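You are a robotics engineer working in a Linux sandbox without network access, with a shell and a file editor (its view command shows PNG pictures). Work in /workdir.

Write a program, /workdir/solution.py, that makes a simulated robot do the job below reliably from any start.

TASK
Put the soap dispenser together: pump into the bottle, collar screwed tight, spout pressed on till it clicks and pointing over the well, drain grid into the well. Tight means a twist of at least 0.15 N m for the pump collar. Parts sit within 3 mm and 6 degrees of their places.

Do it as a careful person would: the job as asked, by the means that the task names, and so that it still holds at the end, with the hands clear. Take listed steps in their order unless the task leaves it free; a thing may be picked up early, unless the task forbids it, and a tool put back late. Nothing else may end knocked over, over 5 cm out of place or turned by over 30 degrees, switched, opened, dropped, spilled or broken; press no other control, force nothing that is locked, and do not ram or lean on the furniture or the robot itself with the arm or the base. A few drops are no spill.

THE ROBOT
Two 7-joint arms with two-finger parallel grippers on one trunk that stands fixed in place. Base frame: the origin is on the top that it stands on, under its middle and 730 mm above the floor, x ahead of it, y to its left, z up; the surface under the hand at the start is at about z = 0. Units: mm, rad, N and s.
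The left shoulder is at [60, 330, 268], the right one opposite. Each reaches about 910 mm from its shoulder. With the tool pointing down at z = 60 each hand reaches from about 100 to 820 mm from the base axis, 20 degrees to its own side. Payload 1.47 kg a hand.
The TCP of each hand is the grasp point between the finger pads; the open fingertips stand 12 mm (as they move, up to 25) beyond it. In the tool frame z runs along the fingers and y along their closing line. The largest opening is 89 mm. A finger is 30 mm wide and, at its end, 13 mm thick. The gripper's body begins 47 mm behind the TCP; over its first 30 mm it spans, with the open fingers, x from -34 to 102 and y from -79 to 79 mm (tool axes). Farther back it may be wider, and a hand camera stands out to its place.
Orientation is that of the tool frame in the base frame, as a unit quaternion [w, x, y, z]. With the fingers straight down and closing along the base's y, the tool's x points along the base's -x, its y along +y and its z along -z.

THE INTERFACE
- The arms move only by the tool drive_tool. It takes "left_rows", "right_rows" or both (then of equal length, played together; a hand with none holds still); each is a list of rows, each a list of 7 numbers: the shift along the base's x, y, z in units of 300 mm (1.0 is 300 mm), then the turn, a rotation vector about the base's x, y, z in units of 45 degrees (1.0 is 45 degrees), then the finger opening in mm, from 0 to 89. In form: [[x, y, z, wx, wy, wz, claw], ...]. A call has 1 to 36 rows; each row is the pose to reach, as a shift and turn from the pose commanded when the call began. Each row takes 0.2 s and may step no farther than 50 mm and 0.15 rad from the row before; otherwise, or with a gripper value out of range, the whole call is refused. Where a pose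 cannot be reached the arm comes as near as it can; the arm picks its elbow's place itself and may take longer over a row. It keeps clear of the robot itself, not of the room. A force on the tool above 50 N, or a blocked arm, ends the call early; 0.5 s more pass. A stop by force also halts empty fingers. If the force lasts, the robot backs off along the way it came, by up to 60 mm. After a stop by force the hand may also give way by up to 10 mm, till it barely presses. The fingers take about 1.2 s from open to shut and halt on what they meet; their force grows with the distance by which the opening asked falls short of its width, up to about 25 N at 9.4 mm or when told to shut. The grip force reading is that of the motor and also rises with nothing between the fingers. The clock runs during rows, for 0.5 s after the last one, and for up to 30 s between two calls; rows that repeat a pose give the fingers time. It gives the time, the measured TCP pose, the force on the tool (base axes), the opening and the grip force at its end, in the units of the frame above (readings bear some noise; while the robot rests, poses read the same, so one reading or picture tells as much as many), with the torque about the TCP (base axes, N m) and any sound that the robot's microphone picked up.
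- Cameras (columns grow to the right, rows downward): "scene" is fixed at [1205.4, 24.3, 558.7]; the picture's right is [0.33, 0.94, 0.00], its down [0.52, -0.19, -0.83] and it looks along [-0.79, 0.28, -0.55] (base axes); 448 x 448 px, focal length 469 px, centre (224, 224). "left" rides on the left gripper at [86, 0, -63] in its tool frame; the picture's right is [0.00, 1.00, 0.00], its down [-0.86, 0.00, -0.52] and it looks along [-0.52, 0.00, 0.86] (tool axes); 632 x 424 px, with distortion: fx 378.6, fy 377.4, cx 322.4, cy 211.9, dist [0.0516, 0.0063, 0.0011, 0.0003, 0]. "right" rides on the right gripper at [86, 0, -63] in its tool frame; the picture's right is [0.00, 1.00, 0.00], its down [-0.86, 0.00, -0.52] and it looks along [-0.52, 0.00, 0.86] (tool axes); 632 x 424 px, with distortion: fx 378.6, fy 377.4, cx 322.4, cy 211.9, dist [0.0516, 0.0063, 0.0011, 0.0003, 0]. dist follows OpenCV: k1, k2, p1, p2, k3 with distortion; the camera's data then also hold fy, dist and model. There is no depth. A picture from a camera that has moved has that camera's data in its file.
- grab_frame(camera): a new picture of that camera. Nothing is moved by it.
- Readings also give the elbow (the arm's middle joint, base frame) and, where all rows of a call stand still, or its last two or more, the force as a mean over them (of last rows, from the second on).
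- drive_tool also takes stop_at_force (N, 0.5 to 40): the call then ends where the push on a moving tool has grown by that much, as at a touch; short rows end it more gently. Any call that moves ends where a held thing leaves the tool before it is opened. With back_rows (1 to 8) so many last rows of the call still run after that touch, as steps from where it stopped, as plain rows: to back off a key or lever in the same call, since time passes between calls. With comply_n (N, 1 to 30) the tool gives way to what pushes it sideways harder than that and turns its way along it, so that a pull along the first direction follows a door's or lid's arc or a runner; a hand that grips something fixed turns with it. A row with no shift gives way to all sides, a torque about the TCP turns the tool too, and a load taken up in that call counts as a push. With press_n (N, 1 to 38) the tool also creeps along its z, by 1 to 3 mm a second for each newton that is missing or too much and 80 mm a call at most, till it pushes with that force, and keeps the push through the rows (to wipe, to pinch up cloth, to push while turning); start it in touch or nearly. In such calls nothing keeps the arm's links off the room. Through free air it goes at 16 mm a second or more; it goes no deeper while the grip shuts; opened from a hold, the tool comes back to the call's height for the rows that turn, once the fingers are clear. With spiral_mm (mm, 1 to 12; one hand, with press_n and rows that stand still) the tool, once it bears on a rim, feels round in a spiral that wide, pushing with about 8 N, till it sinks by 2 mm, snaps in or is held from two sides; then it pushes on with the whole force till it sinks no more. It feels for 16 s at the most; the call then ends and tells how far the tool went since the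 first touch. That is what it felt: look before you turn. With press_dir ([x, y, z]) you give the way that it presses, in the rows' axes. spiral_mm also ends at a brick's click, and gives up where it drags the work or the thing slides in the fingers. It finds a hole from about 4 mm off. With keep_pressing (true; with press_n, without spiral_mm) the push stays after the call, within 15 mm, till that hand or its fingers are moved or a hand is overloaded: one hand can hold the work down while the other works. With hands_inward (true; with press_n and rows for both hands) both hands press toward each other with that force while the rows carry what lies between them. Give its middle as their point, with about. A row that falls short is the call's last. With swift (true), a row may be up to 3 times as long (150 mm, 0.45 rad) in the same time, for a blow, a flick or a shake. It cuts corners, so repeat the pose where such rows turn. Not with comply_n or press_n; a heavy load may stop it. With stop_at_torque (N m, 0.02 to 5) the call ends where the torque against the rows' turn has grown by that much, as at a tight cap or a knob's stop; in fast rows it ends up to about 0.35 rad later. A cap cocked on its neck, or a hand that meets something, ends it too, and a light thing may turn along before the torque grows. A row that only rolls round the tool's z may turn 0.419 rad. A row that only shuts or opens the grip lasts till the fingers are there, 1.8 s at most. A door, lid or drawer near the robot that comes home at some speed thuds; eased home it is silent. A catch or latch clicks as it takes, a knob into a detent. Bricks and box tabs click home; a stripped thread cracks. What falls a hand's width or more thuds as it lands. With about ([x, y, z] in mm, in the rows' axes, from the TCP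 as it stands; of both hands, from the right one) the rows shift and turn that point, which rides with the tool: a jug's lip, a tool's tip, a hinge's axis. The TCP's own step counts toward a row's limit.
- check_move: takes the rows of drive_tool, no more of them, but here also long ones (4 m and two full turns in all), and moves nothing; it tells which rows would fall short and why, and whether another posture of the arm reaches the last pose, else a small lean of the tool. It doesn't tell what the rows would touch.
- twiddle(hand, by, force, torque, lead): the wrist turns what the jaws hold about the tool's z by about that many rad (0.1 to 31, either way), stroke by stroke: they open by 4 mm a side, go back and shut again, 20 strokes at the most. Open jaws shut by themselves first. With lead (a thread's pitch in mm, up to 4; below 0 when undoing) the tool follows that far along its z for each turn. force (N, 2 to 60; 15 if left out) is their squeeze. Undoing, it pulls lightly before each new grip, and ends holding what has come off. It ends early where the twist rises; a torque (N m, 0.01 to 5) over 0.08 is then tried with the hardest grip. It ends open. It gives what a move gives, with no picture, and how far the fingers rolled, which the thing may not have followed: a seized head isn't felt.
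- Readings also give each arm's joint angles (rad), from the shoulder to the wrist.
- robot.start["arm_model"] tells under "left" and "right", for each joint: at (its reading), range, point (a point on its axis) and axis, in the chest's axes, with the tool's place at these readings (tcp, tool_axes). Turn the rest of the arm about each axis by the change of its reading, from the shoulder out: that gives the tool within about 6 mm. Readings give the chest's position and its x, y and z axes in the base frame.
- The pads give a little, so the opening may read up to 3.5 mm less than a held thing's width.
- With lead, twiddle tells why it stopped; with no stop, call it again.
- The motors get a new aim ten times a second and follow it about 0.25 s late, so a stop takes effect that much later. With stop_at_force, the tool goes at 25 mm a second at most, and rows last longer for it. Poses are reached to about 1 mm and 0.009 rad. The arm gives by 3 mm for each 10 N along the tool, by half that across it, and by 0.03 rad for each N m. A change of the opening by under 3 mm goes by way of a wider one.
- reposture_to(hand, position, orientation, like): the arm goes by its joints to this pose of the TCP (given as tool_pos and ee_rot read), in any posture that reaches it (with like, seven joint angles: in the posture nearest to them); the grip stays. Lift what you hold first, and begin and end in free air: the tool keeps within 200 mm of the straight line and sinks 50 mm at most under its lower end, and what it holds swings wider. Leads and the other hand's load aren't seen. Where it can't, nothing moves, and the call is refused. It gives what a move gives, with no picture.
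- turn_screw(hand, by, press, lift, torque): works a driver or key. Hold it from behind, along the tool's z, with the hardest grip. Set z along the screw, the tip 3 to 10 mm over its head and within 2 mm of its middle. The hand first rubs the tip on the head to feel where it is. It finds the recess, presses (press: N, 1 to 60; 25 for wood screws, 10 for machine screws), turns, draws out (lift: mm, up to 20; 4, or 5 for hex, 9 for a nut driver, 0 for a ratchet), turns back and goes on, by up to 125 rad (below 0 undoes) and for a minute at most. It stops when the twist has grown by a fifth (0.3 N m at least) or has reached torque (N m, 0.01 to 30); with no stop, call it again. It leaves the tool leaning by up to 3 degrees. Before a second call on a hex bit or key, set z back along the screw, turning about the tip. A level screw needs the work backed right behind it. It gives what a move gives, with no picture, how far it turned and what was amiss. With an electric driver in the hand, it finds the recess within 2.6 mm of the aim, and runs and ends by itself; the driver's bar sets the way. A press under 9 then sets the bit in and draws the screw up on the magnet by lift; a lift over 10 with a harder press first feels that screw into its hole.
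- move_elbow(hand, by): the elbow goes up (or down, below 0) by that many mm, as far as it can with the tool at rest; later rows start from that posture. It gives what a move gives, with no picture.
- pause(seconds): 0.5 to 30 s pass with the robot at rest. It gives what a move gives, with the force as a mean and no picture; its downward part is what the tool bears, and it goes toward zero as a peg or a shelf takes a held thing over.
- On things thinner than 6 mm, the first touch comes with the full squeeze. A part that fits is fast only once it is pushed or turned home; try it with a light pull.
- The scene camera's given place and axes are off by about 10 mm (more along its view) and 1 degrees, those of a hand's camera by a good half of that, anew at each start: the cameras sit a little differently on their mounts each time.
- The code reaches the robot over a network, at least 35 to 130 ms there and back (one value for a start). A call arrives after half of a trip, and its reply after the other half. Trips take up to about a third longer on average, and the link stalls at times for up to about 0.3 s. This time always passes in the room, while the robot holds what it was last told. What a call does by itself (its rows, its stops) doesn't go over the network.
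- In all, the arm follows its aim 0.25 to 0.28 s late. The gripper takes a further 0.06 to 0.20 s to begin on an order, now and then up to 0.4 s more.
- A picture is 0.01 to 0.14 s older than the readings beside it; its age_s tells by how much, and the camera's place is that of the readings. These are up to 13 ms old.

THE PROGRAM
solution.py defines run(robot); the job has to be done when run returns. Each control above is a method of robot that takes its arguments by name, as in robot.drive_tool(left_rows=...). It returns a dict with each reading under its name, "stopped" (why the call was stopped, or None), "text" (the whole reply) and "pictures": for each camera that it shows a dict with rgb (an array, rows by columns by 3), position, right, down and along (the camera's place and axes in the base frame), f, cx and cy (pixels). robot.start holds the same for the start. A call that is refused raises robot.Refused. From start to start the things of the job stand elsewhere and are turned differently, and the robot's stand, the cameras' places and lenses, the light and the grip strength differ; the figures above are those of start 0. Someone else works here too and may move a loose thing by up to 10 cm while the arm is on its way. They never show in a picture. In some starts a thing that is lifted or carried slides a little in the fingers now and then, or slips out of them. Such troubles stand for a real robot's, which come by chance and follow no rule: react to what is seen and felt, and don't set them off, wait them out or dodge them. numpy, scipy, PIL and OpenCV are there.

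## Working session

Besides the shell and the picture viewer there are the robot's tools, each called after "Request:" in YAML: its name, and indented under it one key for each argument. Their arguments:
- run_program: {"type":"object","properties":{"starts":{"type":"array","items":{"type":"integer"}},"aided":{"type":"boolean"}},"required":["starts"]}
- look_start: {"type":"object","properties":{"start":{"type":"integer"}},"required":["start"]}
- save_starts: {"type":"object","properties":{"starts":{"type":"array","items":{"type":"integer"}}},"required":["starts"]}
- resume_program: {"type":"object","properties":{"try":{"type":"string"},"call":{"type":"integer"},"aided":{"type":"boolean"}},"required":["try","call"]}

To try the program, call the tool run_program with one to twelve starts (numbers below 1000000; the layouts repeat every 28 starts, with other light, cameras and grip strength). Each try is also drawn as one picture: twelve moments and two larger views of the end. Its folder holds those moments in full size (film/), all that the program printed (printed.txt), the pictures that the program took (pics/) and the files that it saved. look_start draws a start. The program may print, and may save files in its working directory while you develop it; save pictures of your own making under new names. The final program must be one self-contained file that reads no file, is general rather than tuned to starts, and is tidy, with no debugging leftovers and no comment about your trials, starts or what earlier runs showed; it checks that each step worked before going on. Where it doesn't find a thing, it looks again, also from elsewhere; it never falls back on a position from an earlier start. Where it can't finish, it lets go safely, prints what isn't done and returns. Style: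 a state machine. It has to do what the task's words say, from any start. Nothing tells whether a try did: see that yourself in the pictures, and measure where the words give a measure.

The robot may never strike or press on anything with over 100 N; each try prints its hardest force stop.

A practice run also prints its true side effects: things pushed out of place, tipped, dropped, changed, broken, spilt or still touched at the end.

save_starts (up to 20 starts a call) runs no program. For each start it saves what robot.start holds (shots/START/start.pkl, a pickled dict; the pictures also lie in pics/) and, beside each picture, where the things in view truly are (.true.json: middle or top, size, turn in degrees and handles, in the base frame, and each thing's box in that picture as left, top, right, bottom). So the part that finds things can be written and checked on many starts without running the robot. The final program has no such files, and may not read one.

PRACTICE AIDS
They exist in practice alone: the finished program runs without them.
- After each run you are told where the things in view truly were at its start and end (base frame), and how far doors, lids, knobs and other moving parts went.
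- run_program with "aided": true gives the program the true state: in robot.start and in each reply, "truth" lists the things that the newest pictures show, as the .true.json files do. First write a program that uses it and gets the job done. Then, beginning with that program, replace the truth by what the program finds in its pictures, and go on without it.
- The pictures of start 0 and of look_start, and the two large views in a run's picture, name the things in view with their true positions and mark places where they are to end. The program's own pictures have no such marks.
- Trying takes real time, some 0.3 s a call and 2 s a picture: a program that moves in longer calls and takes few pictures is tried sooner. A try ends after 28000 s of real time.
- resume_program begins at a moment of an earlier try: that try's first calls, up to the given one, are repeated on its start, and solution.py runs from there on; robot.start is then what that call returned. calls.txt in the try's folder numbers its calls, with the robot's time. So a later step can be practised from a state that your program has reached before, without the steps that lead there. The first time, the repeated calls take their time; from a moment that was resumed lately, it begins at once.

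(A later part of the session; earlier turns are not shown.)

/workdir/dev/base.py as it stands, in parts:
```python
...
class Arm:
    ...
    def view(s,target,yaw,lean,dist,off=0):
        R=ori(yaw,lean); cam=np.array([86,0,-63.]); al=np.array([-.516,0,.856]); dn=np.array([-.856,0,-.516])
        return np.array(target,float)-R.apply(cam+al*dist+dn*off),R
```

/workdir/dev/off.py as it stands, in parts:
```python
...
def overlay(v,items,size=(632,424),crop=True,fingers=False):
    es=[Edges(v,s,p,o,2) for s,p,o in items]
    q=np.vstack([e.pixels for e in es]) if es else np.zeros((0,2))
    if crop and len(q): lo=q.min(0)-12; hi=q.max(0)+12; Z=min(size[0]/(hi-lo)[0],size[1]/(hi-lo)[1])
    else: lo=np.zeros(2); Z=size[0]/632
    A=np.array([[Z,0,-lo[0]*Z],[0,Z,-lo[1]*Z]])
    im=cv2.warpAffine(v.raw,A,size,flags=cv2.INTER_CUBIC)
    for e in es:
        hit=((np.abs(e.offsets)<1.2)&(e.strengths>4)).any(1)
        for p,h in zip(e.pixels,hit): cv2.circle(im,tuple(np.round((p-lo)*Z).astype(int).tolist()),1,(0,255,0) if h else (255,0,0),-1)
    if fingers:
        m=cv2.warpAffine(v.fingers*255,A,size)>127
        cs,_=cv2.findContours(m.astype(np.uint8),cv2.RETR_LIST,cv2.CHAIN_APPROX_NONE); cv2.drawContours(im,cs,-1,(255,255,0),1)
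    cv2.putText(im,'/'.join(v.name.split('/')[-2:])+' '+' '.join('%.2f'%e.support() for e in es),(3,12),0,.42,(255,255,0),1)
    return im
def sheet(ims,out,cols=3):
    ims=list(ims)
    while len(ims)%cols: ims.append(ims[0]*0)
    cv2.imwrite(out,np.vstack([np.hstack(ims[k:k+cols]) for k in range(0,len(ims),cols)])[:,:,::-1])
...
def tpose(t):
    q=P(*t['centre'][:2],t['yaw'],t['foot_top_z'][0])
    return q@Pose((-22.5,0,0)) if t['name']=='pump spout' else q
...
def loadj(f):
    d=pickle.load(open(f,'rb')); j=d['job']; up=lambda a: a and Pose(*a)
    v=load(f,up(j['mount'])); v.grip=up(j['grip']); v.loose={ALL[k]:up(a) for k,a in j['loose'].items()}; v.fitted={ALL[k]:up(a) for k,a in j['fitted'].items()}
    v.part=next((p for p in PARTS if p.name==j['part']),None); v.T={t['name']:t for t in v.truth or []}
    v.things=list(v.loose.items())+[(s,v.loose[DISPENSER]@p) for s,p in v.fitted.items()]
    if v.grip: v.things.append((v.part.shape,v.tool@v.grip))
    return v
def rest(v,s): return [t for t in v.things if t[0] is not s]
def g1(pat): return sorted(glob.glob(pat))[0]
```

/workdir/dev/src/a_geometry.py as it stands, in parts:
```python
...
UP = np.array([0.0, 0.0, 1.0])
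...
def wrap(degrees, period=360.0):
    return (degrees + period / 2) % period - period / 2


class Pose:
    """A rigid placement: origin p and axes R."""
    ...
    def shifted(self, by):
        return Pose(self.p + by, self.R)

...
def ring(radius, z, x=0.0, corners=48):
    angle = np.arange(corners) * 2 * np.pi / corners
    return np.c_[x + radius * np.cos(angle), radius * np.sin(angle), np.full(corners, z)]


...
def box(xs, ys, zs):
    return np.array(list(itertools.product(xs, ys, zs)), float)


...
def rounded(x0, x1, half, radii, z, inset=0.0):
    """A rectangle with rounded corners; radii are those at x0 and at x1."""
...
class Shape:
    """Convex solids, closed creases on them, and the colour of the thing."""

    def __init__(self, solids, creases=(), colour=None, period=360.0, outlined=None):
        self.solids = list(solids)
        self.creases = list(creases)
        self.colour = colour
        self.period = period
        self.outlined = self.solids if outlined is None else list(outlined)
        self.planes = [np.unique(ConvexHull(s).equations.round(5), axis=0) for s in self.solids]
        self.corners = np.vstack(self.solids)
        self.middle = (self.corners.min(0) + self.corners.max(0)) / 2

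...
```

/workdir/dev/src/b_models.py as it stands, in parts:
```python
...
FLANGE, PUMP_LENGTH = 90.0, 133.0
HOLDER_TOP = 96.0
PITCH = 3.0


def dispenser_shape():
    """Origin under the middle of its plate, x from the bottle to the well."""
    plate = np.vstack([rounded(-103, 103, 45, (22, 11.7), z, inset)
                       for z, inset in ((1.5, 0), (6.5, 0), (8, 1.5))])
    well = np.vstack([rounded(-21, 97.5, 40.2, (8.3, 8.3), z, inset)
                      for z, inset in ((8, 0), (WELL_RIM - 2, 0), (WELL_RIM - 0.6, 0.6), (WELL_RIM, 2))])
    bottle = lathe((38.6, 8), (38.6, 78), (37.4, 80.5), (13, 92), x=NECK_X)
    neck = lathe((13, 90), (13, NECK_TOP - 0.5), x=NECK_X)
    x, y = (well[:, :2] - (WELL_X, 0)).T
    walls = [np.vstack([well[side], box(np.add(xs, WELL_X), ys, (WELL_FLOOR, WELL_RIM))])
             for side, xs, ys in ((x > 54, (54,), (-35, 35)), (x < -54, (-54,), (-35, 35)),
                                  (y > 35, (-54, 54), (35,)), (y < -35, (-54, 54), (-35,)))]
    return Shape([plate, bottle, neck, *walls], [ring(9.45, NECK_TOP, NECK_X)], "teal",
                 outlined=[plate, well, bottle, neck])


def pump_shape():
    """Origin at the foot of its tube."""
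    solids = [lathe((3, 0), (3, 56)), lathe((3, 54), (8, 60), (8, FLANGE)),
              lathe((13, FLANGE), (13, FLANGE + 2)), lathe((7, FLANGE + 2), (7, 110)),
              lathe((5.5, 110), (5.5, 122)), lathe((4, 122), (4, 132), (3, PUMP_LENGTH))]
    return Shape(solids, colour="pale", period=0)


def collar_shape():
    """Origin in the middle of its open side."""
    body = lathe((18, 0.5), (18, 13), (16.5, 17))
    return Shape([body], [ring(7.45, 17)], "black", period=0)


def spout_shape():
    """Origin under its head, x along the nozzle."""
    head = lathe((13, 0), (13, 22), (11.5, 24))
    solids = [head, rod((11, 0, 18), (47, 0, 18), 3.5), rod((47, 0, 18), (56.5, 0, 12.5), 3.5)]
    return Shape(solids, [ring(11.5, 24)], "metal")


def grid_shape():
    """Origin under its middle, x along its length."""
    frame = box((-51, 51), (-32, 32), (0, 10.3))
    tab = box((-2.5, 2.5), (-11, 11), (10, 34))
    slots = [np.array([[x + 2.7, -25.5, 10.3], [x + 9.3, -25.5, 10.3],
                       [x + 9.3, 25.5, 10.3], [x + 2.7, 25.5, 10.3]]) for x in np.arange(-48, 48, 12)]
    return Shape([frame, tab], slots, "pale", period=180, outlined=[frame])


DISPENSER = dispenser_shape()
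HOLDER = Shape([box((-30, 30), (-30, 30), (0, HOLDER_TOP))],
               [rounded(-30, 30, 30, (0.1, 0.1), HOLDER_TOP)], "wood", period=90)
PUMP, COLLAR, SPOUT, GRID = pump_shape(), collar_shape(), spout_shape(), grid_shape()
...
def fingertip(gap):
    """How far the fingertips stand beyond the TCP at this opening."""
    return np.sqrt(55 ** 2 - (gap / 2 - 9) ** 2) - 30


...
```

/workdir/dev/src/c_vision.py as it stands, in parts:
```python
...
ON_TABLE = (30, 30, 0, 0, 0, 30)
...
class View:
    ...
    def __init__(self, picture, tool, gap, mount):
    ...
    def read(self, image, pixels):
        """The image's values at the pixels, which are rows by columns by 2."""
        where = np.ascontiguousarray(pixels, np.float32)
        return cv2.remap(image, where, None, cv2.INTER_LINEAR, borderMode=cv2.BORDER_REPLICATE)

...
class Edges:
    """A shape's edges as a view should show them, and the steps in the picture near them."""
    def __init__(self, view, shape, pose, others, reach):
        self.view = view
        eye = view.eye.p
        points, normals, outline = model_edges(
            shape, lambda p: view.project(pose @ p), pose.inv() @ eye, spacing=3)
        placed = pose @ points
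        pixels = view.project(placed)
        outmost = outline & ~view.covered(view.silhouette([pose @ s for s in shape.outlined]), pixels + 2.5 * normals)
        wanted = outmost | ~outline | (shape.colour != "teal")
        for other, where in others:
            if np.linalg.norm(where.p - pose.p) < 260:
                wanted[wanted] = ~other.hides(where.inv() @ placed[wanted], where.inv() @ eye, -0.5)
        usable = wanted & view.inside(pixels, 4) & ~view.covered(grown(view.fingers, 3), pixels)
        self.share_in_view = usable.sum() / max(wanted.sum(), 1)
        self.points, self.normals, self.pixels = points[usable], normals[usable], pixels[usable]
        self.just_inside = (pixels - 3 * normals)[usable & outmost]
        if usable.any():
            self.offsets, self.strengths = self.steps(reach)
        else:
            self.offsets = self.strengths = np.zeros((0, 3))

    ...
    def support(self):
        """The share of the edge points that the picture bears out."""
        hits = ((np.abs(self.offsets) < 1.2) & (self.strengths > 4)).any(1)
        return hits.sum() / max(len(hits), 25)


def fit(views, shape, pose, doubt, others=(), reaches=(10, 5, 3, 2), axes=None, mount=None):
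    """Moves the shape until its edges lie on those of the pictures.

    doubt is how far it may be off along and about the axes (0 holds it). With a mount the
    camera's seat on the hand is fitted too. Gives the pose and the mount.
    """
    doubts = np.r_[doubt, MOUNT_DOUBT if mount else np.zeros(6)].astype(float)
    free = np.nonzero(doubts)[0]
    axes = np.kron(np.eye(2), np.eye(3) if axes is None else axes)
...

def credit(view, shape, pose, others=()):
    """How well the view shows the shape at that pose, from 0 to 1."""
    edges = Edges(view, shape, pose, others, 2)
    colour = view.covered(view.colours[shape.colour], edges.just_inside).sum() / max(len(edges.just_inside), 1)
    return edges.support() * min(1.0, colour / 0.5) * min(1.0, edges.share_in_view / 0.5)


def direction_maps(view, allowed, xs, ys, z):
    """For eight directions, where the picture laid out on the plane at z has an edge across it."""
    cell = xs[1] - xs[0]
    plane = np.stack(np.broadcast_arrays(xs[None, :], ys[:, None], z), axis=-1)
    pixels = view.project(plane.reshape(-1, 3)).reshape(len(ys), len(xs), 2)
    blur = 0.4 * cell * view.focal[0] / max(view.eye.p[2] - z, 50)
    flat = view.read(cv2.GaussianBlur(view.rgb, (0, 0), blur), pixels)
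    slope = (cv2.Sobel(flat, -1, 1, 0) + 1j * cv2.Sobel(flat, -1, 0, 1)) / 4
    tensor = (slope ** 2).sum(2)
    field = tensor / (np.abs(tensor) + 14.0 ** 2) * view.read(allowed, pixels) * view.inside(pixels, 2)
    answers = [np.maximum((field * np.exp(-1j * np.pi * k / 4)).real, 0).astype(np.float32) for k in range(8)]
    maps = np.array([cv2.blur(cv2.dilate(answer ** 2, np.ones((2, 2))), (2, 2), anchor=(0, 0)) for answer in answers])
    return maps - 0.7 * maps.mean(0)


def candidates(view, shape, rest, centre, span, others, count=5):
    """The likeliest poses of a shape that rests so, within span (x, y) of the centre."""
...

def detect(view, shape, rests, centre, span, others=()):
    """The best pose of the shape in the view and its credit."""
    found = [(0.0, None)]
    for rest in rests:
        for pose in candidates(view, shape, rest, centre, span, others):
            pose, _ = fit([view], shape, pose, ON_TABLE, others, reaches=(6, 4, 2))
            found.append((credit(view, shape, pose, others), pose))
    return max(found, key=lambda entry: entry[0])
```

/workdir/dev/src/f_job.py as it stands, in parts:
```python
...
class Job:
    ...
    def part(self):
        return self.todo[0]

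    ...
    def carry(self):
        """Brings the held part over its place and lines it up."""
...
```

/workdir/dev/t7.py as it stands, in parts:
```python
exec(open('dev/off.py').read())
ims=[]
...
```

```bash
cd /workdir; mkdir -p dev/old; cp -r dev/src dev/old/src1; python - <<'EOF'
import re
def sub(f,a,b,n=1):
    s=open(f).read(); assert s.count(a)>=1,(f,a); open(f,'w').write(s.replace(a,b) if n==0 else s.replace(a,b,n))
A='dev/src/a_geometry.py'; B='dev/src/b_models.py'; C='dev/src/c_vision.py'
sub(A,'''    def __init__(self, solids, creases=(), colour=None, period=360.0, outlined=None):
        self.solids = list(solids)
''','''    def __init__(self, name, solids, creases=(), colour=None, period=360.0, outlined=None, repeats=()):
        self.name = name
        self.repeats = repeats      # shifts along its x by which it looks almost the same
        self.solids = list(solids)
''')
sub(B,'Shape([plate, bottle','Shape("dispenser", [plate, bottle')
sub(B,'Shape(solids, colour="pale"','Shape("pump", solids, colour="pale"')
sub(B,'Shape([body]','Shape("collar", [body]')
sub(B,'Shape(solids, [ring(11.5, 24)]','Shape("spout", solids, [ring(11.3, 24)]')
sub(B,'Shape([box((-30, 30)','Shape("holder", [box((-30, 30)')
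s=open(B).read()
i=s.index('    frame = box((-51, 51)'); j=s.index('\n\nDISPENSER = ')
s=s[:i]+'''    rails = [box((-50.8, 50.8), (side * 25.8, side * 31.8), (0.2, DECK - 0.2)) for side in (-1, 1)]
    deck = box((-50.7, 50.7), (-28, 28), (8.2, DECK - 0.6))
    tab = box((-2.7, 2.7), (-10.8, 10.8), (DECK, 33.8))
    slots = [rounded(x + 2.8, x + 9.2, 25.6, (0.1, 0.1), DECK) for x in range(-48, 48, 12)]
    return Shape("grid", [*rails, deck, tab], slots, "pale", period=180, repeats=(-12, 12))
'''+s[j:]
s=s.replace('HOLDER_TOP = 96.0\n','HOLDER_TOP = 96.0\nDECK = 12.0\n')
open(B,'w').write(s)
sub(C,'''        self.share_in_view = usable''','''        self.tolerance = max(1.2, 0.55 * view.focal[0] / np.linalg.norm(pose @ shape.middle - eye))
        self.share_in_view = usable''')
sub(C,'(np.abs(self.offsets) < 1.2)','(np.abs(self.offsets) < self.tolerance)')
sub(C,'''def credit(view, shape, pose, others=()):
    """How well the view shows the shape at that pose, from 0 to 1."""
    edges = Edges(view, shape, pose, others, 2)''','''def credit(view, shape, pose, others=(), share=0.25):
    """How well the view shows the shape at that pose, from 0 to 1; that share of it has to be in view."""
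    edges = Edges(view, shape, pose, others, 3)''')
sub(C,'''min(1.0, edges.share_in_view / 0.5)
''','''min(1.0, edges.share_in_view / share)


def best_fit(views, shape, starts, doubt, others, share=0.25, **options):
    """The credit and the pose of the best of the fits from these starts."""
    def tried(start):
        pose, _ = fit(views, shape, start, doubt, others, **options)
        return np.mean([credit(view, shape, pose, others, share) for view in views]), pose

    best = max(map(tried, starts), key=lambda entry: entry[0], default=(0.0, None))
    if best[1]:
        best = max([best] + [tried(best[1] @ Pose((x, 0, 0))) for x in shape.repeats], key=lambda entry: entry[0])
    return best
''')
s=open(C).read()
i=s.index('def detect(')
s=s[:i]+'''def detect(view, shape, rests, centre, span, others=(), hints=()):
    """The credit and the pose of the shape's best match in the view."""
    starts = [pose for rest in rests for pose in candidates(view, shape, rest, centre, span, others)]
    return best_fit([view], shape, [*hints, *starts], ON_TABLE, others, share=0.5, reaches=(6, 4, 2))
'''
open(C,'w').write(s)
sub('dev/off.py',"hit=((np.abs(e.offsets)<1.2)","hit=((np.abs(e.offsets)<e.tolerance)")
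sub('dev/off.py',"Edges(v,s,p,o,2)","Edges(v,s,p,o,3)")
EOF
cat dev/t7.py; cat > dev/u3.py <<'EOF'
exec(open('dev/off.py').read())
for f in sorted(glob.glob('runs/014_start[01]/v*.pkl')):
    v=loadj(f)
    if 'calib' in f or 'surv' in f: continue
    out=[]
    for s,p in v.things:
        if s not in (v.part.shape,DISPENSER): continue
        if v.grip and s is v.part.shape:
            t0=time.time(); c,q=best_fit([v],s,[p],(3,.2,3,.3,10,.3 if s is not SPOUT else 5),rest(v,s),axes=v.tool.R)
        elif s in v.fitted: c,q=best_fit([v],s,[p],(1,1,3,1,1,10 if s.period else 0),rest(v,s))
        else: c,q=best_fit([v],s,[p],ON_TABLE,rest(v,s))
        t=v.T.get(NM[s]); e=Edges(v,s,q,rest(v,s),3)
        if t and e.share_in_view>.1:
            tp=tpose(t); out.append('%s %.2f sh%.2f d%s yaw%+.1f tilt %.0f/%s'%(s.name,c,e.share_in_view,q.p-tp.p,wrap(q.yaw-tp.yaw,s.period) if s.period else 0,q.tilt,t['tilt']))
    print(f[9:-4],' | '.join(out))
EOF
OMP_NUM_THREADS=1 python dev/u3.py
```

```text
exec(open('dev/off.py').read())
ims=[]
for s in (0,1,2,3,5,6,7,22):
    p,m=cal13(s)
    for n,cy in (('o0',390),('o1',100)):
        v=load(f'runs/013_start{s}/{n}.pkl',m); T={t['name']:t for nn in('o0','o1') for t in load(f'runs/013_start{s}/{nn}.pkl',m).truth}; row=[]; oth=[]
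        ims.append(cv2.resize(v.raw*(v.table[...,None]>0),(474,318)))
        for name in ('soap dispenser','pump holder','drain grid','pump collar','pump spout'):
            sh=NAMES[name]; res=[]
            for q in candidates(v,sh,Pose(),(660,cy),(170,280),oth):
                q,_=fit([v],sh,q,ON_TABLE,oth,reaches=(6,4,2)); e=tpose(T[name]).step_to(q)
                ok=np.hypot(*e[:2])<3 and (sh.period==0 or abs(wrap(e[5],sh.period))<4)
                res.append(('*' if ok else '')+'%.2f'%credit(v,sh,q,oth))
            row.append('%s %s'%(name[-4:],' '.join(res))); oth.append((sh,tpose(T[name])))
        print(s,n,' | '.join(row[2:]))
sheet(ims,'dev/a.png',4)
start0/v09_pump_pick dispenser 0.67 sh0.85 d[-0.02 -0.6   0.  ] yaw+0.1 tilt 0/0 | pump 0.88 sh1.00 d[-0.14 -0.31  0.  ] yaw+0.0 tilt 0/0
start0/v10_pump_pick dispenser 0.59 sh0.75 d[-2.92 -0.38  0.  ] yaw+3.4 tilt 0/0 | pump 0.93 sh1.00 d[-0.56 -0.21  0.  ] yaw+0.0 tilt 0/0
start0/v11_pump_carry dispenser 0.97 sh1.00 d[ 0.01 -0.25  0.  ] yaw+0.2 tilt 0/0 | pump 0.71 sh0.57 d[1.49 0.24 0.23] yaw+0.0 tilt 0/0
start0/v12_pump_carry dispenser 0.96 sh1.00 d[-0.31 -0.32  0.  ] yaw+0.2 tilt 0/0 | pump 0.74 sh0.56 d[0.86 0.06 0.64] yaw+0.0 tilt 1/0
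start0/v13_pump_inspect dispenser 0.99 sh1.00 d[-0.61 -0.14  0.  ] yaw+0.1 tilt 0/0 | pump 0.94 sh1.00 d[-0.03  0.33  0.99] yaw+0.0 tilt 0/0
start0/v14_collar_pick dispenser 0.00 sh0.48 d[ 1.73 -0.42  0.  ] yaw+0.9 tilt 0/0 | collar 0.98 sh1.00 d[0.15 0.05 0.  ] yaw+0.0 tilt 0/0
start0/v15_collar_pick collar 0.97 sh1.00 d[-0.15  0.24  0.  ] yaw+0.0 tilt 0/0
start0/v16_collar_carry dispenser 0.99 sh0.98 d[-0.06 -0.33  0.  ] yaw+0.1 tilt 0/0 | collar 0.97 sh0.72 d[1.12 0.15 0.33] yaw+0.0 tilt 0/0
start0/v17_collar_carry dispenser 1.00 sh0.98 d[-0.34 -0.43  0.  ] yaw+0.1 tilt 0/0 | collar 0.98 sh0.72 d[-0.01 -0.09  0.39] yaw+0.0 tilt 0/0
start0/v18_collar_inspect dispenser 0.66 sh0.99 d[ 1.41 -0.28  0.  ] yaw-1.4 tilt 0/0 | collar 0.81 sh1.00 d[0.71 0.49 0.77] yaw+0.0 tilt 0/0
start0/v19_collar_screw dispenser 0.84 sh1.00 d[-0.13  0.11  0.  ] yaw-0.1 tilt 0/0 | collar 0.89 sh1.00 d[0.47 0.16 0.64] yaw+0.0 tilt 1/0
start0/v20_collar_screw dispenser 0.82 sh1.00 d[-0.75  0.33  0.  ] yaw-0.1 tilt 0/0 | collar 0.95 sh1.00 d[-0.11  0.51  0.61] yaw+0.0 tilt 1/0
start0/v21_spout_pick dispenser 0.11 sh0.31 d[0.91 0.76 0.  ] yaw+0.4 tilt 0/0 | spout 0.84 sh1.00 d[0.08 0.22 0.  ] yaw-0.4 tilt 0/0
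start0/v22_spout_pick dispenser 0.00 sh0.15 d[-1.37 -8.25  0.  ] yaw+0.3 tilt 0/0 | spout 0.82 sh1.00 d[-0.55 -0.04  0.  ] yaw-1.0 tilt 0/0
start0/v23_spout_carry dispenser 0.95 sh0.72 d[-0.13 -0.24  0.  ] yaw-0.0 tilt 0/0 | spout 0.58 sh0.71 d[-0.34  0.67 16.53] yaw+0.2 tilt 2/15
start0/v24_spout_carry dispenser 0.93 sh0.69 d[-0.35 -0.17  0.  ] yaw+0.0 tilt 0/0 | spout 0.65 sh0.74 d[-1.95 -1.42 14.7 ] yaw+1.0 tilt 2/17
start0/v25_spout_inspect dispenser 1.00 sh0.67 d[-0.02 -0.34  0.  ] yaw+0.0 tilt 0/0 | spout 0.63 sh1.00 d[ 0.85 -0.18 -1.04] yaw+5.7 tilt 3/0
start0/v26_grid_pick dispenser 0.69 sh0.52 d[-5.64  2.48  0.  ] yaw-4.6 tilt 0/0 | grid 0.80 sh1.00 d[-0.02  0.27  0.  ] yaw-0.4 tilt 0/0
start0/v27_grid_pick dispenser 0.80 sh0.21 d[ 1.21 -0.93  0.  ] yaw+2.1 tilt 0/0 | grid 0.84 sh0.99 d[-0.08  0.55  0.  ] yaw-0.4 tilt 0/0
start1/v09_pump_pick dispenser 0.88 sh0.96 d[0.38 0.51 0.  ] yaw+0.1 tilt 0/0 | pump 0.94 sh1.00 d[-0.59  0.19 -0.  ] yaw+0.0 tilt 0/0
start1/v10_pump_pick dispenser 0.82 sh0.89 d[-2.16 -0.29  0.  ] yaw+2.5 tilt 0/0 | pump 0.90 sh1.00 d[-0.64  0.15 -0.  ] yaw+0.0 tilt 0/0
start1/v11_pump_carry dispenser 0.96 sh1.00 d[-0.27 -0.32  0.  ] yaw+0.2 tilt 0/0 | pump 0.79 sh0.55 d[1.2  0.18 0.3 ] yaw+0.0 tilt 1/0
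start1/v12_pump_carry dispenser 0.97 sh1.00 d[-0.37 -0.51  0.  ] yaw+0.1 tilt 0/0 | pump 0.76 sh0.56 d[ 1.3  -0.48 -0.2 ] yaw+0.0 tilt 1/1
start1/v13_pump_inspect dispenser 1.00 sh1.00 d[-0.26 -0.4   0.  ] yaw+0.1 tilt 0/0 | pump 0.90 sh1.00 d[-0.52  0.44  1.09] yaw+0.0 tilt 1/0
start1/v14_collar_pick collar 1.00 sh1.00 d[-0.42 -0.11  0.  ] yaw+0.0 tilt 0/0
start1/v15_collar_pick collar 0.99 sh1.00 d[-0.8   0.21  0.  ] yaw+0.0 tilt 0/0
start1/v16_collar_carry dispenser 0.99 sh1.00 d[-0.53 -0.47  0.  ] yaw+0.1 tilt 0/0 | collar 0.99 sh0.71 d[ 0.33 -0.02  1.81] yaw+0.0 tilt 0/0
start1/v17_collar_carry dispenser 0.99 sh1.00 d[-0.58 -0.62  0.  ] yaw+0.1 tilt 0/0 | collar 0.99 sh0.70 d[0.19 0.24 1.56] yaw+0.0 tilt 0/0
start1/v18_collar_inspect dispenser 0.99 sh1.00 d[-0.8  -0.85  0.  ] yaw+0.2 tilt 0/0 | collar 0.74 sh1.00 d[ 0.15 -0.02  0.82] yaw+0.0 tilt 0/0
start1/v19_collar_screw dispenser 0.99 sh1.00 d[-0.02 -0.84  0.  ] yaw+0.2 tilt 0/0 | collar 0.90 sh1.00 d[-0.03 -0.1   1.16] yaw+0.0 tilt 0/0
start1/v20_collar_screw dispenser 0.99 sh1.00 d[-0.17  0.19  0.  ] yaw+0.0 tilt 0/0 | collar 0.94 sh1.00 d[-0.43 -0.13  0.75] yaw+0.0 tilt 1/0
start1/v21_spout_pick spout 0.58 sh1.00 d[-0.04 -0.9   0.  ] yaw-2.6 tilt 0/0
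start1/v24_spout_pick spout 0.80 sh1.00 d[-0.12 -0.63  0.  ] yaw+0.1 tilt 0/0
start1/v25_spout_pick spout 0.69 sh1.00 d[-0.28 -0.78  0.  ] yaw+0.0 tilt 0/0
start1/v26_spout_carry dispenser 0.96 sh0.29 d[0.82 0.3  0.  ] yaw-0.0 tilt 0/0 | spout 0.91 sh0.75 d[-0.6   1.49  1.29] yaw-0.2 tilt 1/0
```

```bash
cd /workdir; python - <<'EOF'
C='dev/src/c_vision.py'
s=open(C).read()
i=s.index('def best_fit('); j=s.index('def direction_maps')
s=s[:i]+'''def best_fit(views, shape, starts, doubt, others, share=0.25, axes=None):
    """The credit and the pose of the best of the fits from these starts."""
    def tried(start, reaches=(7, 4, 2)):
        pose, _ = fit(views, shape, start, doubt, others, reaches, axes)
        return np.mean([credit(view, shape, pose, others, share) for view in views]), pose

    found = sorted(map(tried, starts), key=lambda entry: -entry[0])
    if not found:
        return 0.0, None
    if found[0][0] < 0.9:
        found += [tried(starts[0], (2, 2, 2)), tried(starts[0], (14, 8, 4, 2))]
    found += [tried(found[0][1] @ Pose((x, 0, 0))) for x in shape.repeats]
    return max(found, key=lambda entry: entry[0])


'''+s[j:]
s=s.replace("share=0.5, reaches=(6, 4, 2))","share=0.5)").replace("reaches=(10, 5, 3, 2), axes=None","reaches=(7, 4, 2), axes=None")
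open(C,'w').write(s)
EOF
cat > dev/u4.py <<'EOF'
exec(open('dev/off.py').read())
ims=[]
def inhand(v):
    s=v.part.shape; pose=v.tool@v.grip; y=v.tool.R[:,1]; a=pose.R[:,2]; x=np.cross(y,a); x/=np.linalg.norm(x); axes=np.c_[x,np.cross(a,x),a]
    pad=v.tool@(0,0,fingertip(v.gap)-8); starts=[]
    for drop in (0,6,12,18):
        for tilt in (0,-12,12,-24,24):
            starts.append(Pose(pad,Rotation.from_rotvec(tilt*y,degrees=True).as_matrix())@pose.shifted(-pad-drop*UP))
    res=[(lambda q:(credit(v,s,q,rest(v,s)),q))(fit([v],s,p,(4,1,4,.5,8,5 if s is SPOUT else .5),rest(v,s),axes=axes)[0]) for p in starts]
    print('   ',np.array([r[0] for r in res]))
    return max(res,key=lambda r:r[0])
for f in sorted(glob.glob('runs/014_start[01]/v*carry.pkl')):
    v=loadj(f); s=v.part.shape; t0=time.time(); c,q=inhand(v); t=v.T[NM[s]]; tp=tpose(t)
    print(f[9:-4],'%.2f d%s yaw%+.1f tilt %.0f/%s'%(c,q.p-tp.p,wrap(q.yaw-tp.yaw,s.period) if s.period else 0,q.tilt,t['tilt']),'t%.1f'%(time.time()-t0))
    if 'start0/v23' in f or 'start0/v24' in f or 'start0/v11' in f or 'start0/v17' in f: ims.append(overlay(v,[(s,q,rest(v,s))]))
for f in ('014_start0/v18','014_start0/v19'):
    v=loadj(g1('runs/%s*'%f)); s=DISPENSER; c,q=best_fit([v],s,[v.loose[s]],ON_TABLE,rest(v,s)); print(c,q.p,q.yaw,v.T[NM[s]])
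    ims.append(overlay(v,[(s,q,rest(v,s))]))
sheet(ims,'/tmp/a.png',2)
EOF
OMP_NUM_THREADS=1 python dev/u4.py
```

```text
    [0.73 0.48 0.53 0.   0.18 0.57 0.39 0.29 0.   0.16 0.31 0.33 0.1  0.23 0.08 0.35 0.41 0.1  0.19 0.12]
start0/v11_pump_carry 0.73 d[1.39 0.3  0.31] yaw+0.0 tilt 0/0 t1.7
    [0.73 0.52 0.48 0.18 0.17 0.44 0.39 0.25 0.15 0.17 0.44 0.39 0.09 0.27 0.07 0.35 0.46 0.09 0.06 0.12]
start0/v12_pump_carry 0.73 d[0.79 0.09 0.68] yaw+0.0 tilt 0/0 t1.7
    [0.97 0.97 0.97 0.97 0.33 0.45 0.56 0.29 0.68 0.43 0.27 0.48 0.27 0.37 0.2  0.28 0.2  0.23 0.37 0.18]
start0/v16_collar_carry 0.97 d[1.11 0.15 0.32] yaw+0.0 tilt 0/0 t1.1
    [0.98 0.98 0.98 0.68 0.82 0.29 0.67 0.32 0.66 0.37 0.32 0.3  0.18 0.31 0.17 0.19 0.25 0.16 0.33 0.19]
start0/v17_collar_carry 0.98 d[ 0.01 -0.16  0.38] yaw+0.0 tilt 0/0 t1.0
    [0.6  0.59 0.51 0.83 0.45 0.63 0.96 0.58 0.75 0.31 0.62 0.62 0.43 0.79 0.33 0.49 0.5  0.44 0.44 0.49]
start0/v23_spout_carry 0.96 d[-2.06 -2.55 15.08] yaw-0.5 tilt 15/15 t1.6
    [0.63 0.64 0.58 0.96 0.43 0.4  0.92 0.34 0.81 0.26 0.43 0.67 0.41 0.55 0.35 0.45 0.46 0.48 0.5  0.47]
start0/v24_spout_carry 0.96 d[-1.73 -2.15 16.99] yaw-0.1 tilt 17/17 t1.6
    [0.8  0.47 0.46 0.01 0.16 0.55 0.34 0.19 0.   0.17 0.42 0.39 0.09 0.02 0.07 0.29 0.48 0.08 0.02 0.13]
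start1/v11_pump_carry 0.80 d[1.06 0.23 0.36] yaw+0.0 tilt 1/0 t1.6
    [0.76 0.46 0.46 0.   0.18 0.68 0.38 0.3  0.03 0.17 0.43 0.33 0.1  0.02 0.1  0.29 0.47 0.12 0.21 0.14]
start1/v12_pump_carry 0.76 d[ 1.3  -0.64 -0.2 ] yaw+0.0 tilt 1/1 t1.8
    [0.99 0.99 0.99 0.99 0.42 0.41 0.49 0.37 0.47 0.5  0.23 0.33 0.19 0.37 0.26 0.24 0.25 0.11 0.4  0.11]
start1/v16_collar_carry 0.99 d[ 0.34 -0.02  1.82] yaw+0.0 tilt 0/0 t1.1
    [0.99 0.99 0.99 0.99 0.28 0.37 0.52 0.38 0.51 0.51 0.35 0.34 0.2  0.37 0.25 0.21 0.26 0.12 0.4  0.11]
start1/v17_collar_carry 0.99 d[0.2  0.26 1.57] yaw+0.0 tilt 0/0 t1.1
    [0.9  0.72 0.69 0.72 0.4  0.5  0.46 0.64 0.31 0.54 0.54 0.43 0.56 0.47 0.33 0.25 0.31 0.29 0.49 0.39]
start1/v26_spout_carry 0.90 d[-0.53  1.23  1.19] yaw-0.1 tilt 1/0 t1.6
0.9961977186311787 [606.28 323.18   0.  ] 79.01073570058236 {'name': 'soap dispenser', 'centre': [606.0, 323.0, 53.0], 'size': [206.0, 90.0, 105.0], 'yaw': 79.0, 'tilt': 0, 'foot_top_z': [0.0, 105.0]}
0.8481848184818482 [605.86 323.11   0.  ] 78.93976008940892 {'name': 'soap dispenser', 'centre': [606.0, 323.0, 53.0], 'size': [206.0, 90.0, 105.0], 'yaw': 79.0, 'tilt': 0, 'foot_top_z': [0.0, 105.0]}
```

View /tmp/a.png

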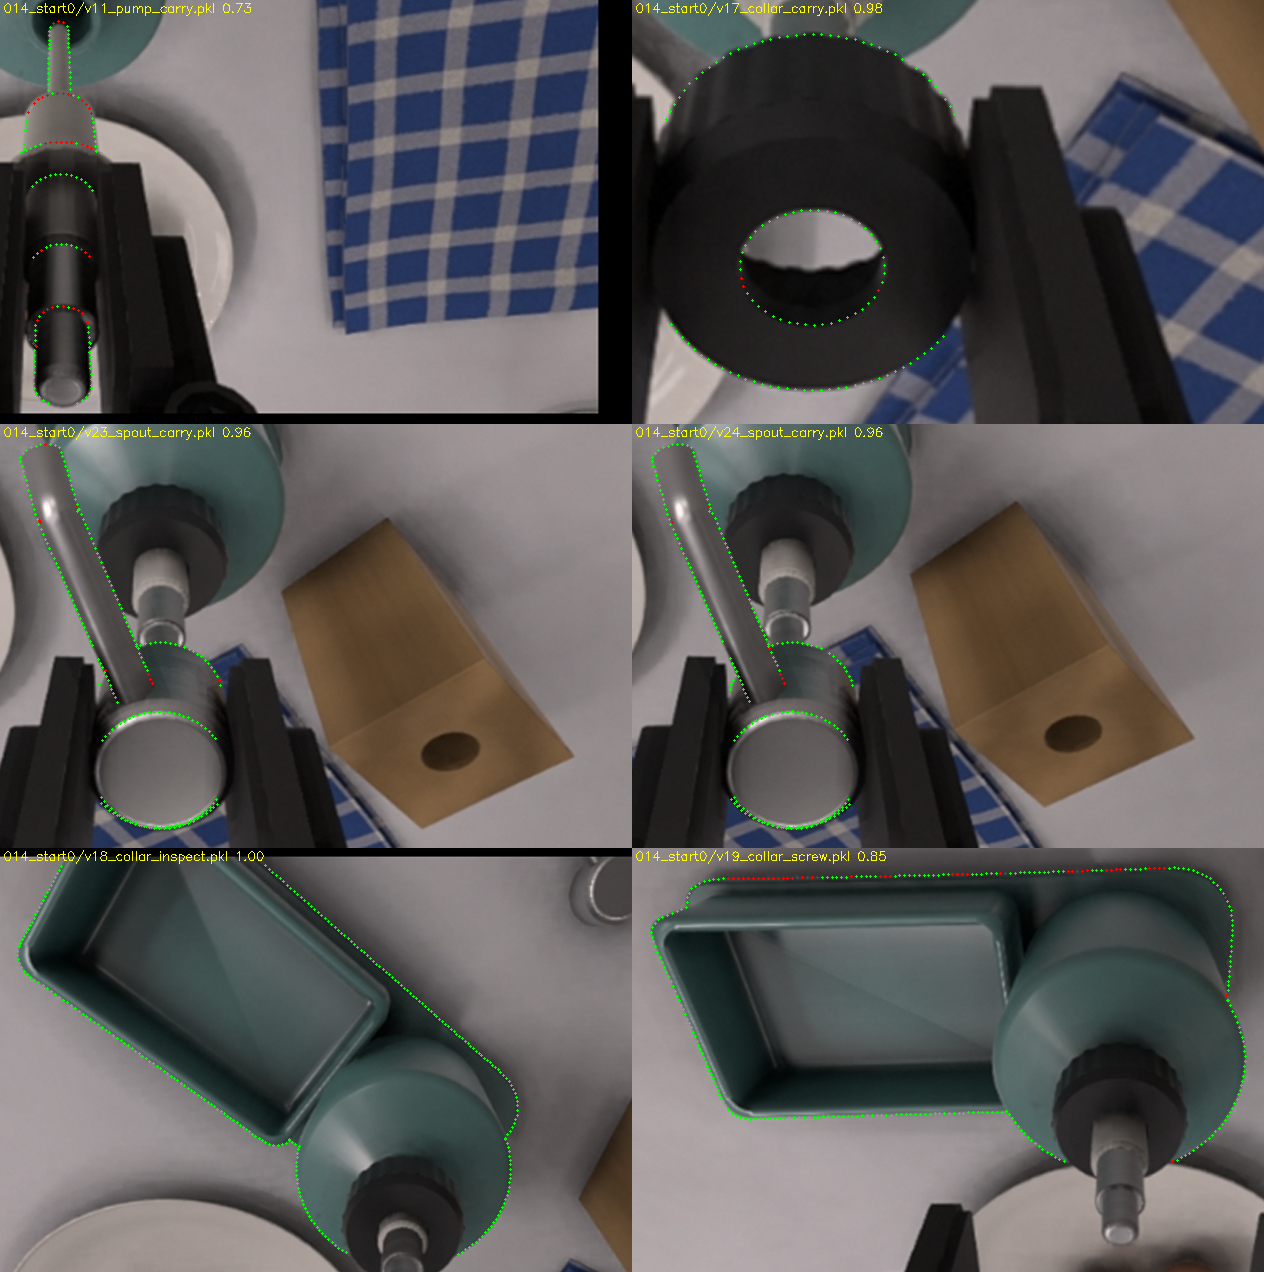

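```bash
cd /workdir; sed -n '/== insert spout/,/== inspect spout/p' runs/014_start0/log.txt | sed "s/\[*['\"]left joints allow[^]]*\]['\"]\]*//; s/J \[[^]]*\]//" | cut -c1-150; grep -n -i -B9 -A3 "snap" runs/008_start4/printed.txt | sed "s/J \[[^]]*\]//" | cut -c1-170 | head -40;  sed -n '/== insert collar/,/== release collar/p' runs/014_start1/log.txt | sed "s/\[*['\"]left joints allow[^]]*\]['\"]\]*//; s/J \[[^]]*\]//" | cut -c1-190
```

```text
== insert spout real 414
  #140 drive7 t318 [595.5 266.8 180.1] h56.0 l-2.7 F [0.4, -0.9, 0.8] Tz 0.04 gap 25.9 24.7  stopped in row 7 (left hand): the force on the tool chang
== press spout real 416
  #141 drive2 t319 [595.5 266.5 180.1] h56.0 l-2.4 F [0.9, 1.3, 1.6] Tz 0.01 gap 25.9 25.6   
  #142 drive2 t320 [595.8 266.4 180. ] h56.0 l-2.5 F [-0.2, 1.0, 3.1] Tz -0.01 gap 25.9 25.2   
  #143 drive2 t321 [596.1 266.3 180. ] h56.0 l-2.5 F [-1.2, 1.4, 5.5] Tz 0.03 gap 25.9 25.2   
  #144 drive2 t322 [596.3 266.2 179.9] h56.0 l-2.3 F [1.9, 2.1, 6.2] Tz 0.02 gap 25.9 24.7   
  #145 drive2 t323 [597.  266.2 179.6] h56.0 l-2.3 F [-1.8, 2.6, 7.6] Tz -0.01 gap 25.9 25.1   
  #146 drive2 t324 [597.7 266.2 179.4] h56.1 l-2.3 F [-0.2, 0.7, 8.7] Tz 0.0 gap 25.9 25.2   
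  #147 drive2 t325 [597.9 266.6 179.2] h56.0 l-2.3 F [0.1, 1.4, 9.8] Tz -0.02 gap 25.9 24.8   
  #148 drive2 t326 [598.5 266.8 178.8] h56.1 l-2.3 F [0.5, 1.1, 9.7] Tz 0.0 gap 25.9 24.6   
  #149 drive2 t327 [598.7 267.1 178.7] h56.0 l-2.2 F [1.3, 2.1, 10.4] Tz -0.02 gap 25.9 25.1   
  #150 drive2 t328 [596.8 268.8 175.4] h56.1 l-2.3 F [-0.7, 2.7, 3.6] Tz 0.01 gap 25.9 24.5   
  #151 drive2 t329 [596.2 268.7 171.5] h56.0 l-2.3 F [-0.4, 3.7, 4.1] Tz -0.01 gap 25.9 24.6   
  #152 drive2 t330 [596.1 268.6 171.1] h56.1 l-2.3 F [0.8, 4.7, 4.6] Tz -0.03 gap 25.9 24.7   
  #153 drive2 t331 [596.6 268.3 170.5] h56.1 l-2.2 F [-2.2, 4.5, 5.4] Tz -0.03 gap 25.9 24.9   
  #154 drive2 t332 [596.2 268.2 170. ] h56.0 l-2.3 F [-3.0, 3.8, 5.4] Tz 0.01 gap 25.9 24.7   
== release spout real 437
  #155 drive3 t334 [595.9 268.1 170. ] h56.0 l-2.1 F [-0.37, 0.27, 0.03] Tz -0.01 gap 37.7 0.1   
  #156 drive9 t336 [594.7 265.7 215.6] h56.1 l-2.6 F [-0.08, 0.07, -0.21] Tz 0.01 gap 37.7 0.0   
== inspect spout real 440
18-go t 237.5 p [590.9 273.  184.5] err [1.2 1.1 0.5] ang 0.35 F [0.6, -0.2, 0.7] T [-0.01, -0.02, -0.01] gap 25.9 26.9   
19-   TRUE pump spout {'centre': [596.0, 294.0, 166.0], 'yaw': 77.0, 'tilt': 0, 'foot_top_z': [154.0, 178.0]}
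20-go t 239.6 p [591.3 274.2 176.1] err [ 1.6  2.3 22.1] ang 0.37 F [0.4, 0.5, 0.1] T [0.01, -0.05, 0.02] gap 25.9 26.6  stopped in row 7 (left hand): the force on the to
21-   TRUE pump spout {'centre': [596.0, 295.0, 158.0], 'yaw': 77.0, 'tilt': 0, 'foot_top_z': [146.0, 170.0]}
22-   TRUE soap pump {'centre': [591.0, 274.0, 81.0], 'yaw': 73.0, 'tilt': 0, 'foot_top_z': [15.0, 148.0]}
23-go t 241.1 p [591.2 274.1 176. ] err [-0.1 -0.1  1.9] ang 0.26 F [-0.1, 3.2, 3.1] T [0.09, 0.02, -0.01] gap 25.9 26.9   
24-go t 242.4 p [590.7 274.1 172.1] err [-0.6 -0.1  0. ] ang 0.16 F [1.7, 2.4, -0.1] T [0.06, -0.09, 0.0] gap 25.9 26.8   
25-go t 243.8 p [590.8 274.2 170.4] err [-0.5  0.   0.3] ang 0.26 F [1.2, 2.0, 1.8] T [0.06, -0.01, -0.01] gap 25.9 27.2   
26-go t 245.1 p [590.9 274.  169. ] err [-0.4 -0.2  0.9] ang 0.26 F [0.6, 2.9, 2.1] T [0.08, -0.02, 0.0] gap 25.9 26.4   
27:go t 246.4 p [591.1 274.3 167.9] err [-0.2  0.1  1.8] ang 0.26 F [0.4, 4.0, 4.5] T [0.07, 0.01, 0.03] gap 25.9 26.9   ['heard: snap']
28-go t 247.8 p [591.1 274.3 167.9] err [-0.2  0.1  3.8] ang 0.16 F [-1.4, 2.7, 6.1] T [0.07, 0.09, -0.01] gap 25.9 26.6   
29-go t 249.1 p [591.2 274.2 167.9] err [-0.1  0.   5.8] ang 0.16 F [-3.2, 3.1, 10.8] T [0.08, 0.13, -0.01] gap 25.9 26.9   
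30-go t 250.5 p [591.5 274.1 167.9] err [ 0.2 -0.1  7.8] ang 0.26 F [-5.0, 3.6, 12.9] T [0.02, 0.2, -0.01] gap 25.9 27.6   
== insert collar real 177
  #77 drive19 t141 [619.7 278.1 147.8] h-8.1 l-0.5 F [-0.1, 0.3, -0.4] Tz 0.02 gap 34.7 27.9   
  #78 drive6 t142 [619.1 278.3 137.1] h-7.8 l-0.2 F [0.6, 0.4, 1.3] Tz -0.02 gap 34.7 28.0   
  #79 drive3 t144 [619.1 278.4 132. ] h-7.8 l-0.2 F [0.5, 0.6, -0.1] Tz 0.02 gap 34.7 28.3   
  #80 drive7 t145 [619.4 278.2 130.1] h-7.8 l-0.2 F [2.1, 0.6, -0.4] Tz 0.01 gap 34.7 27.5  stopped in row 6 (left hand): the force on the tool changed by as much 
== release collar real 189
```

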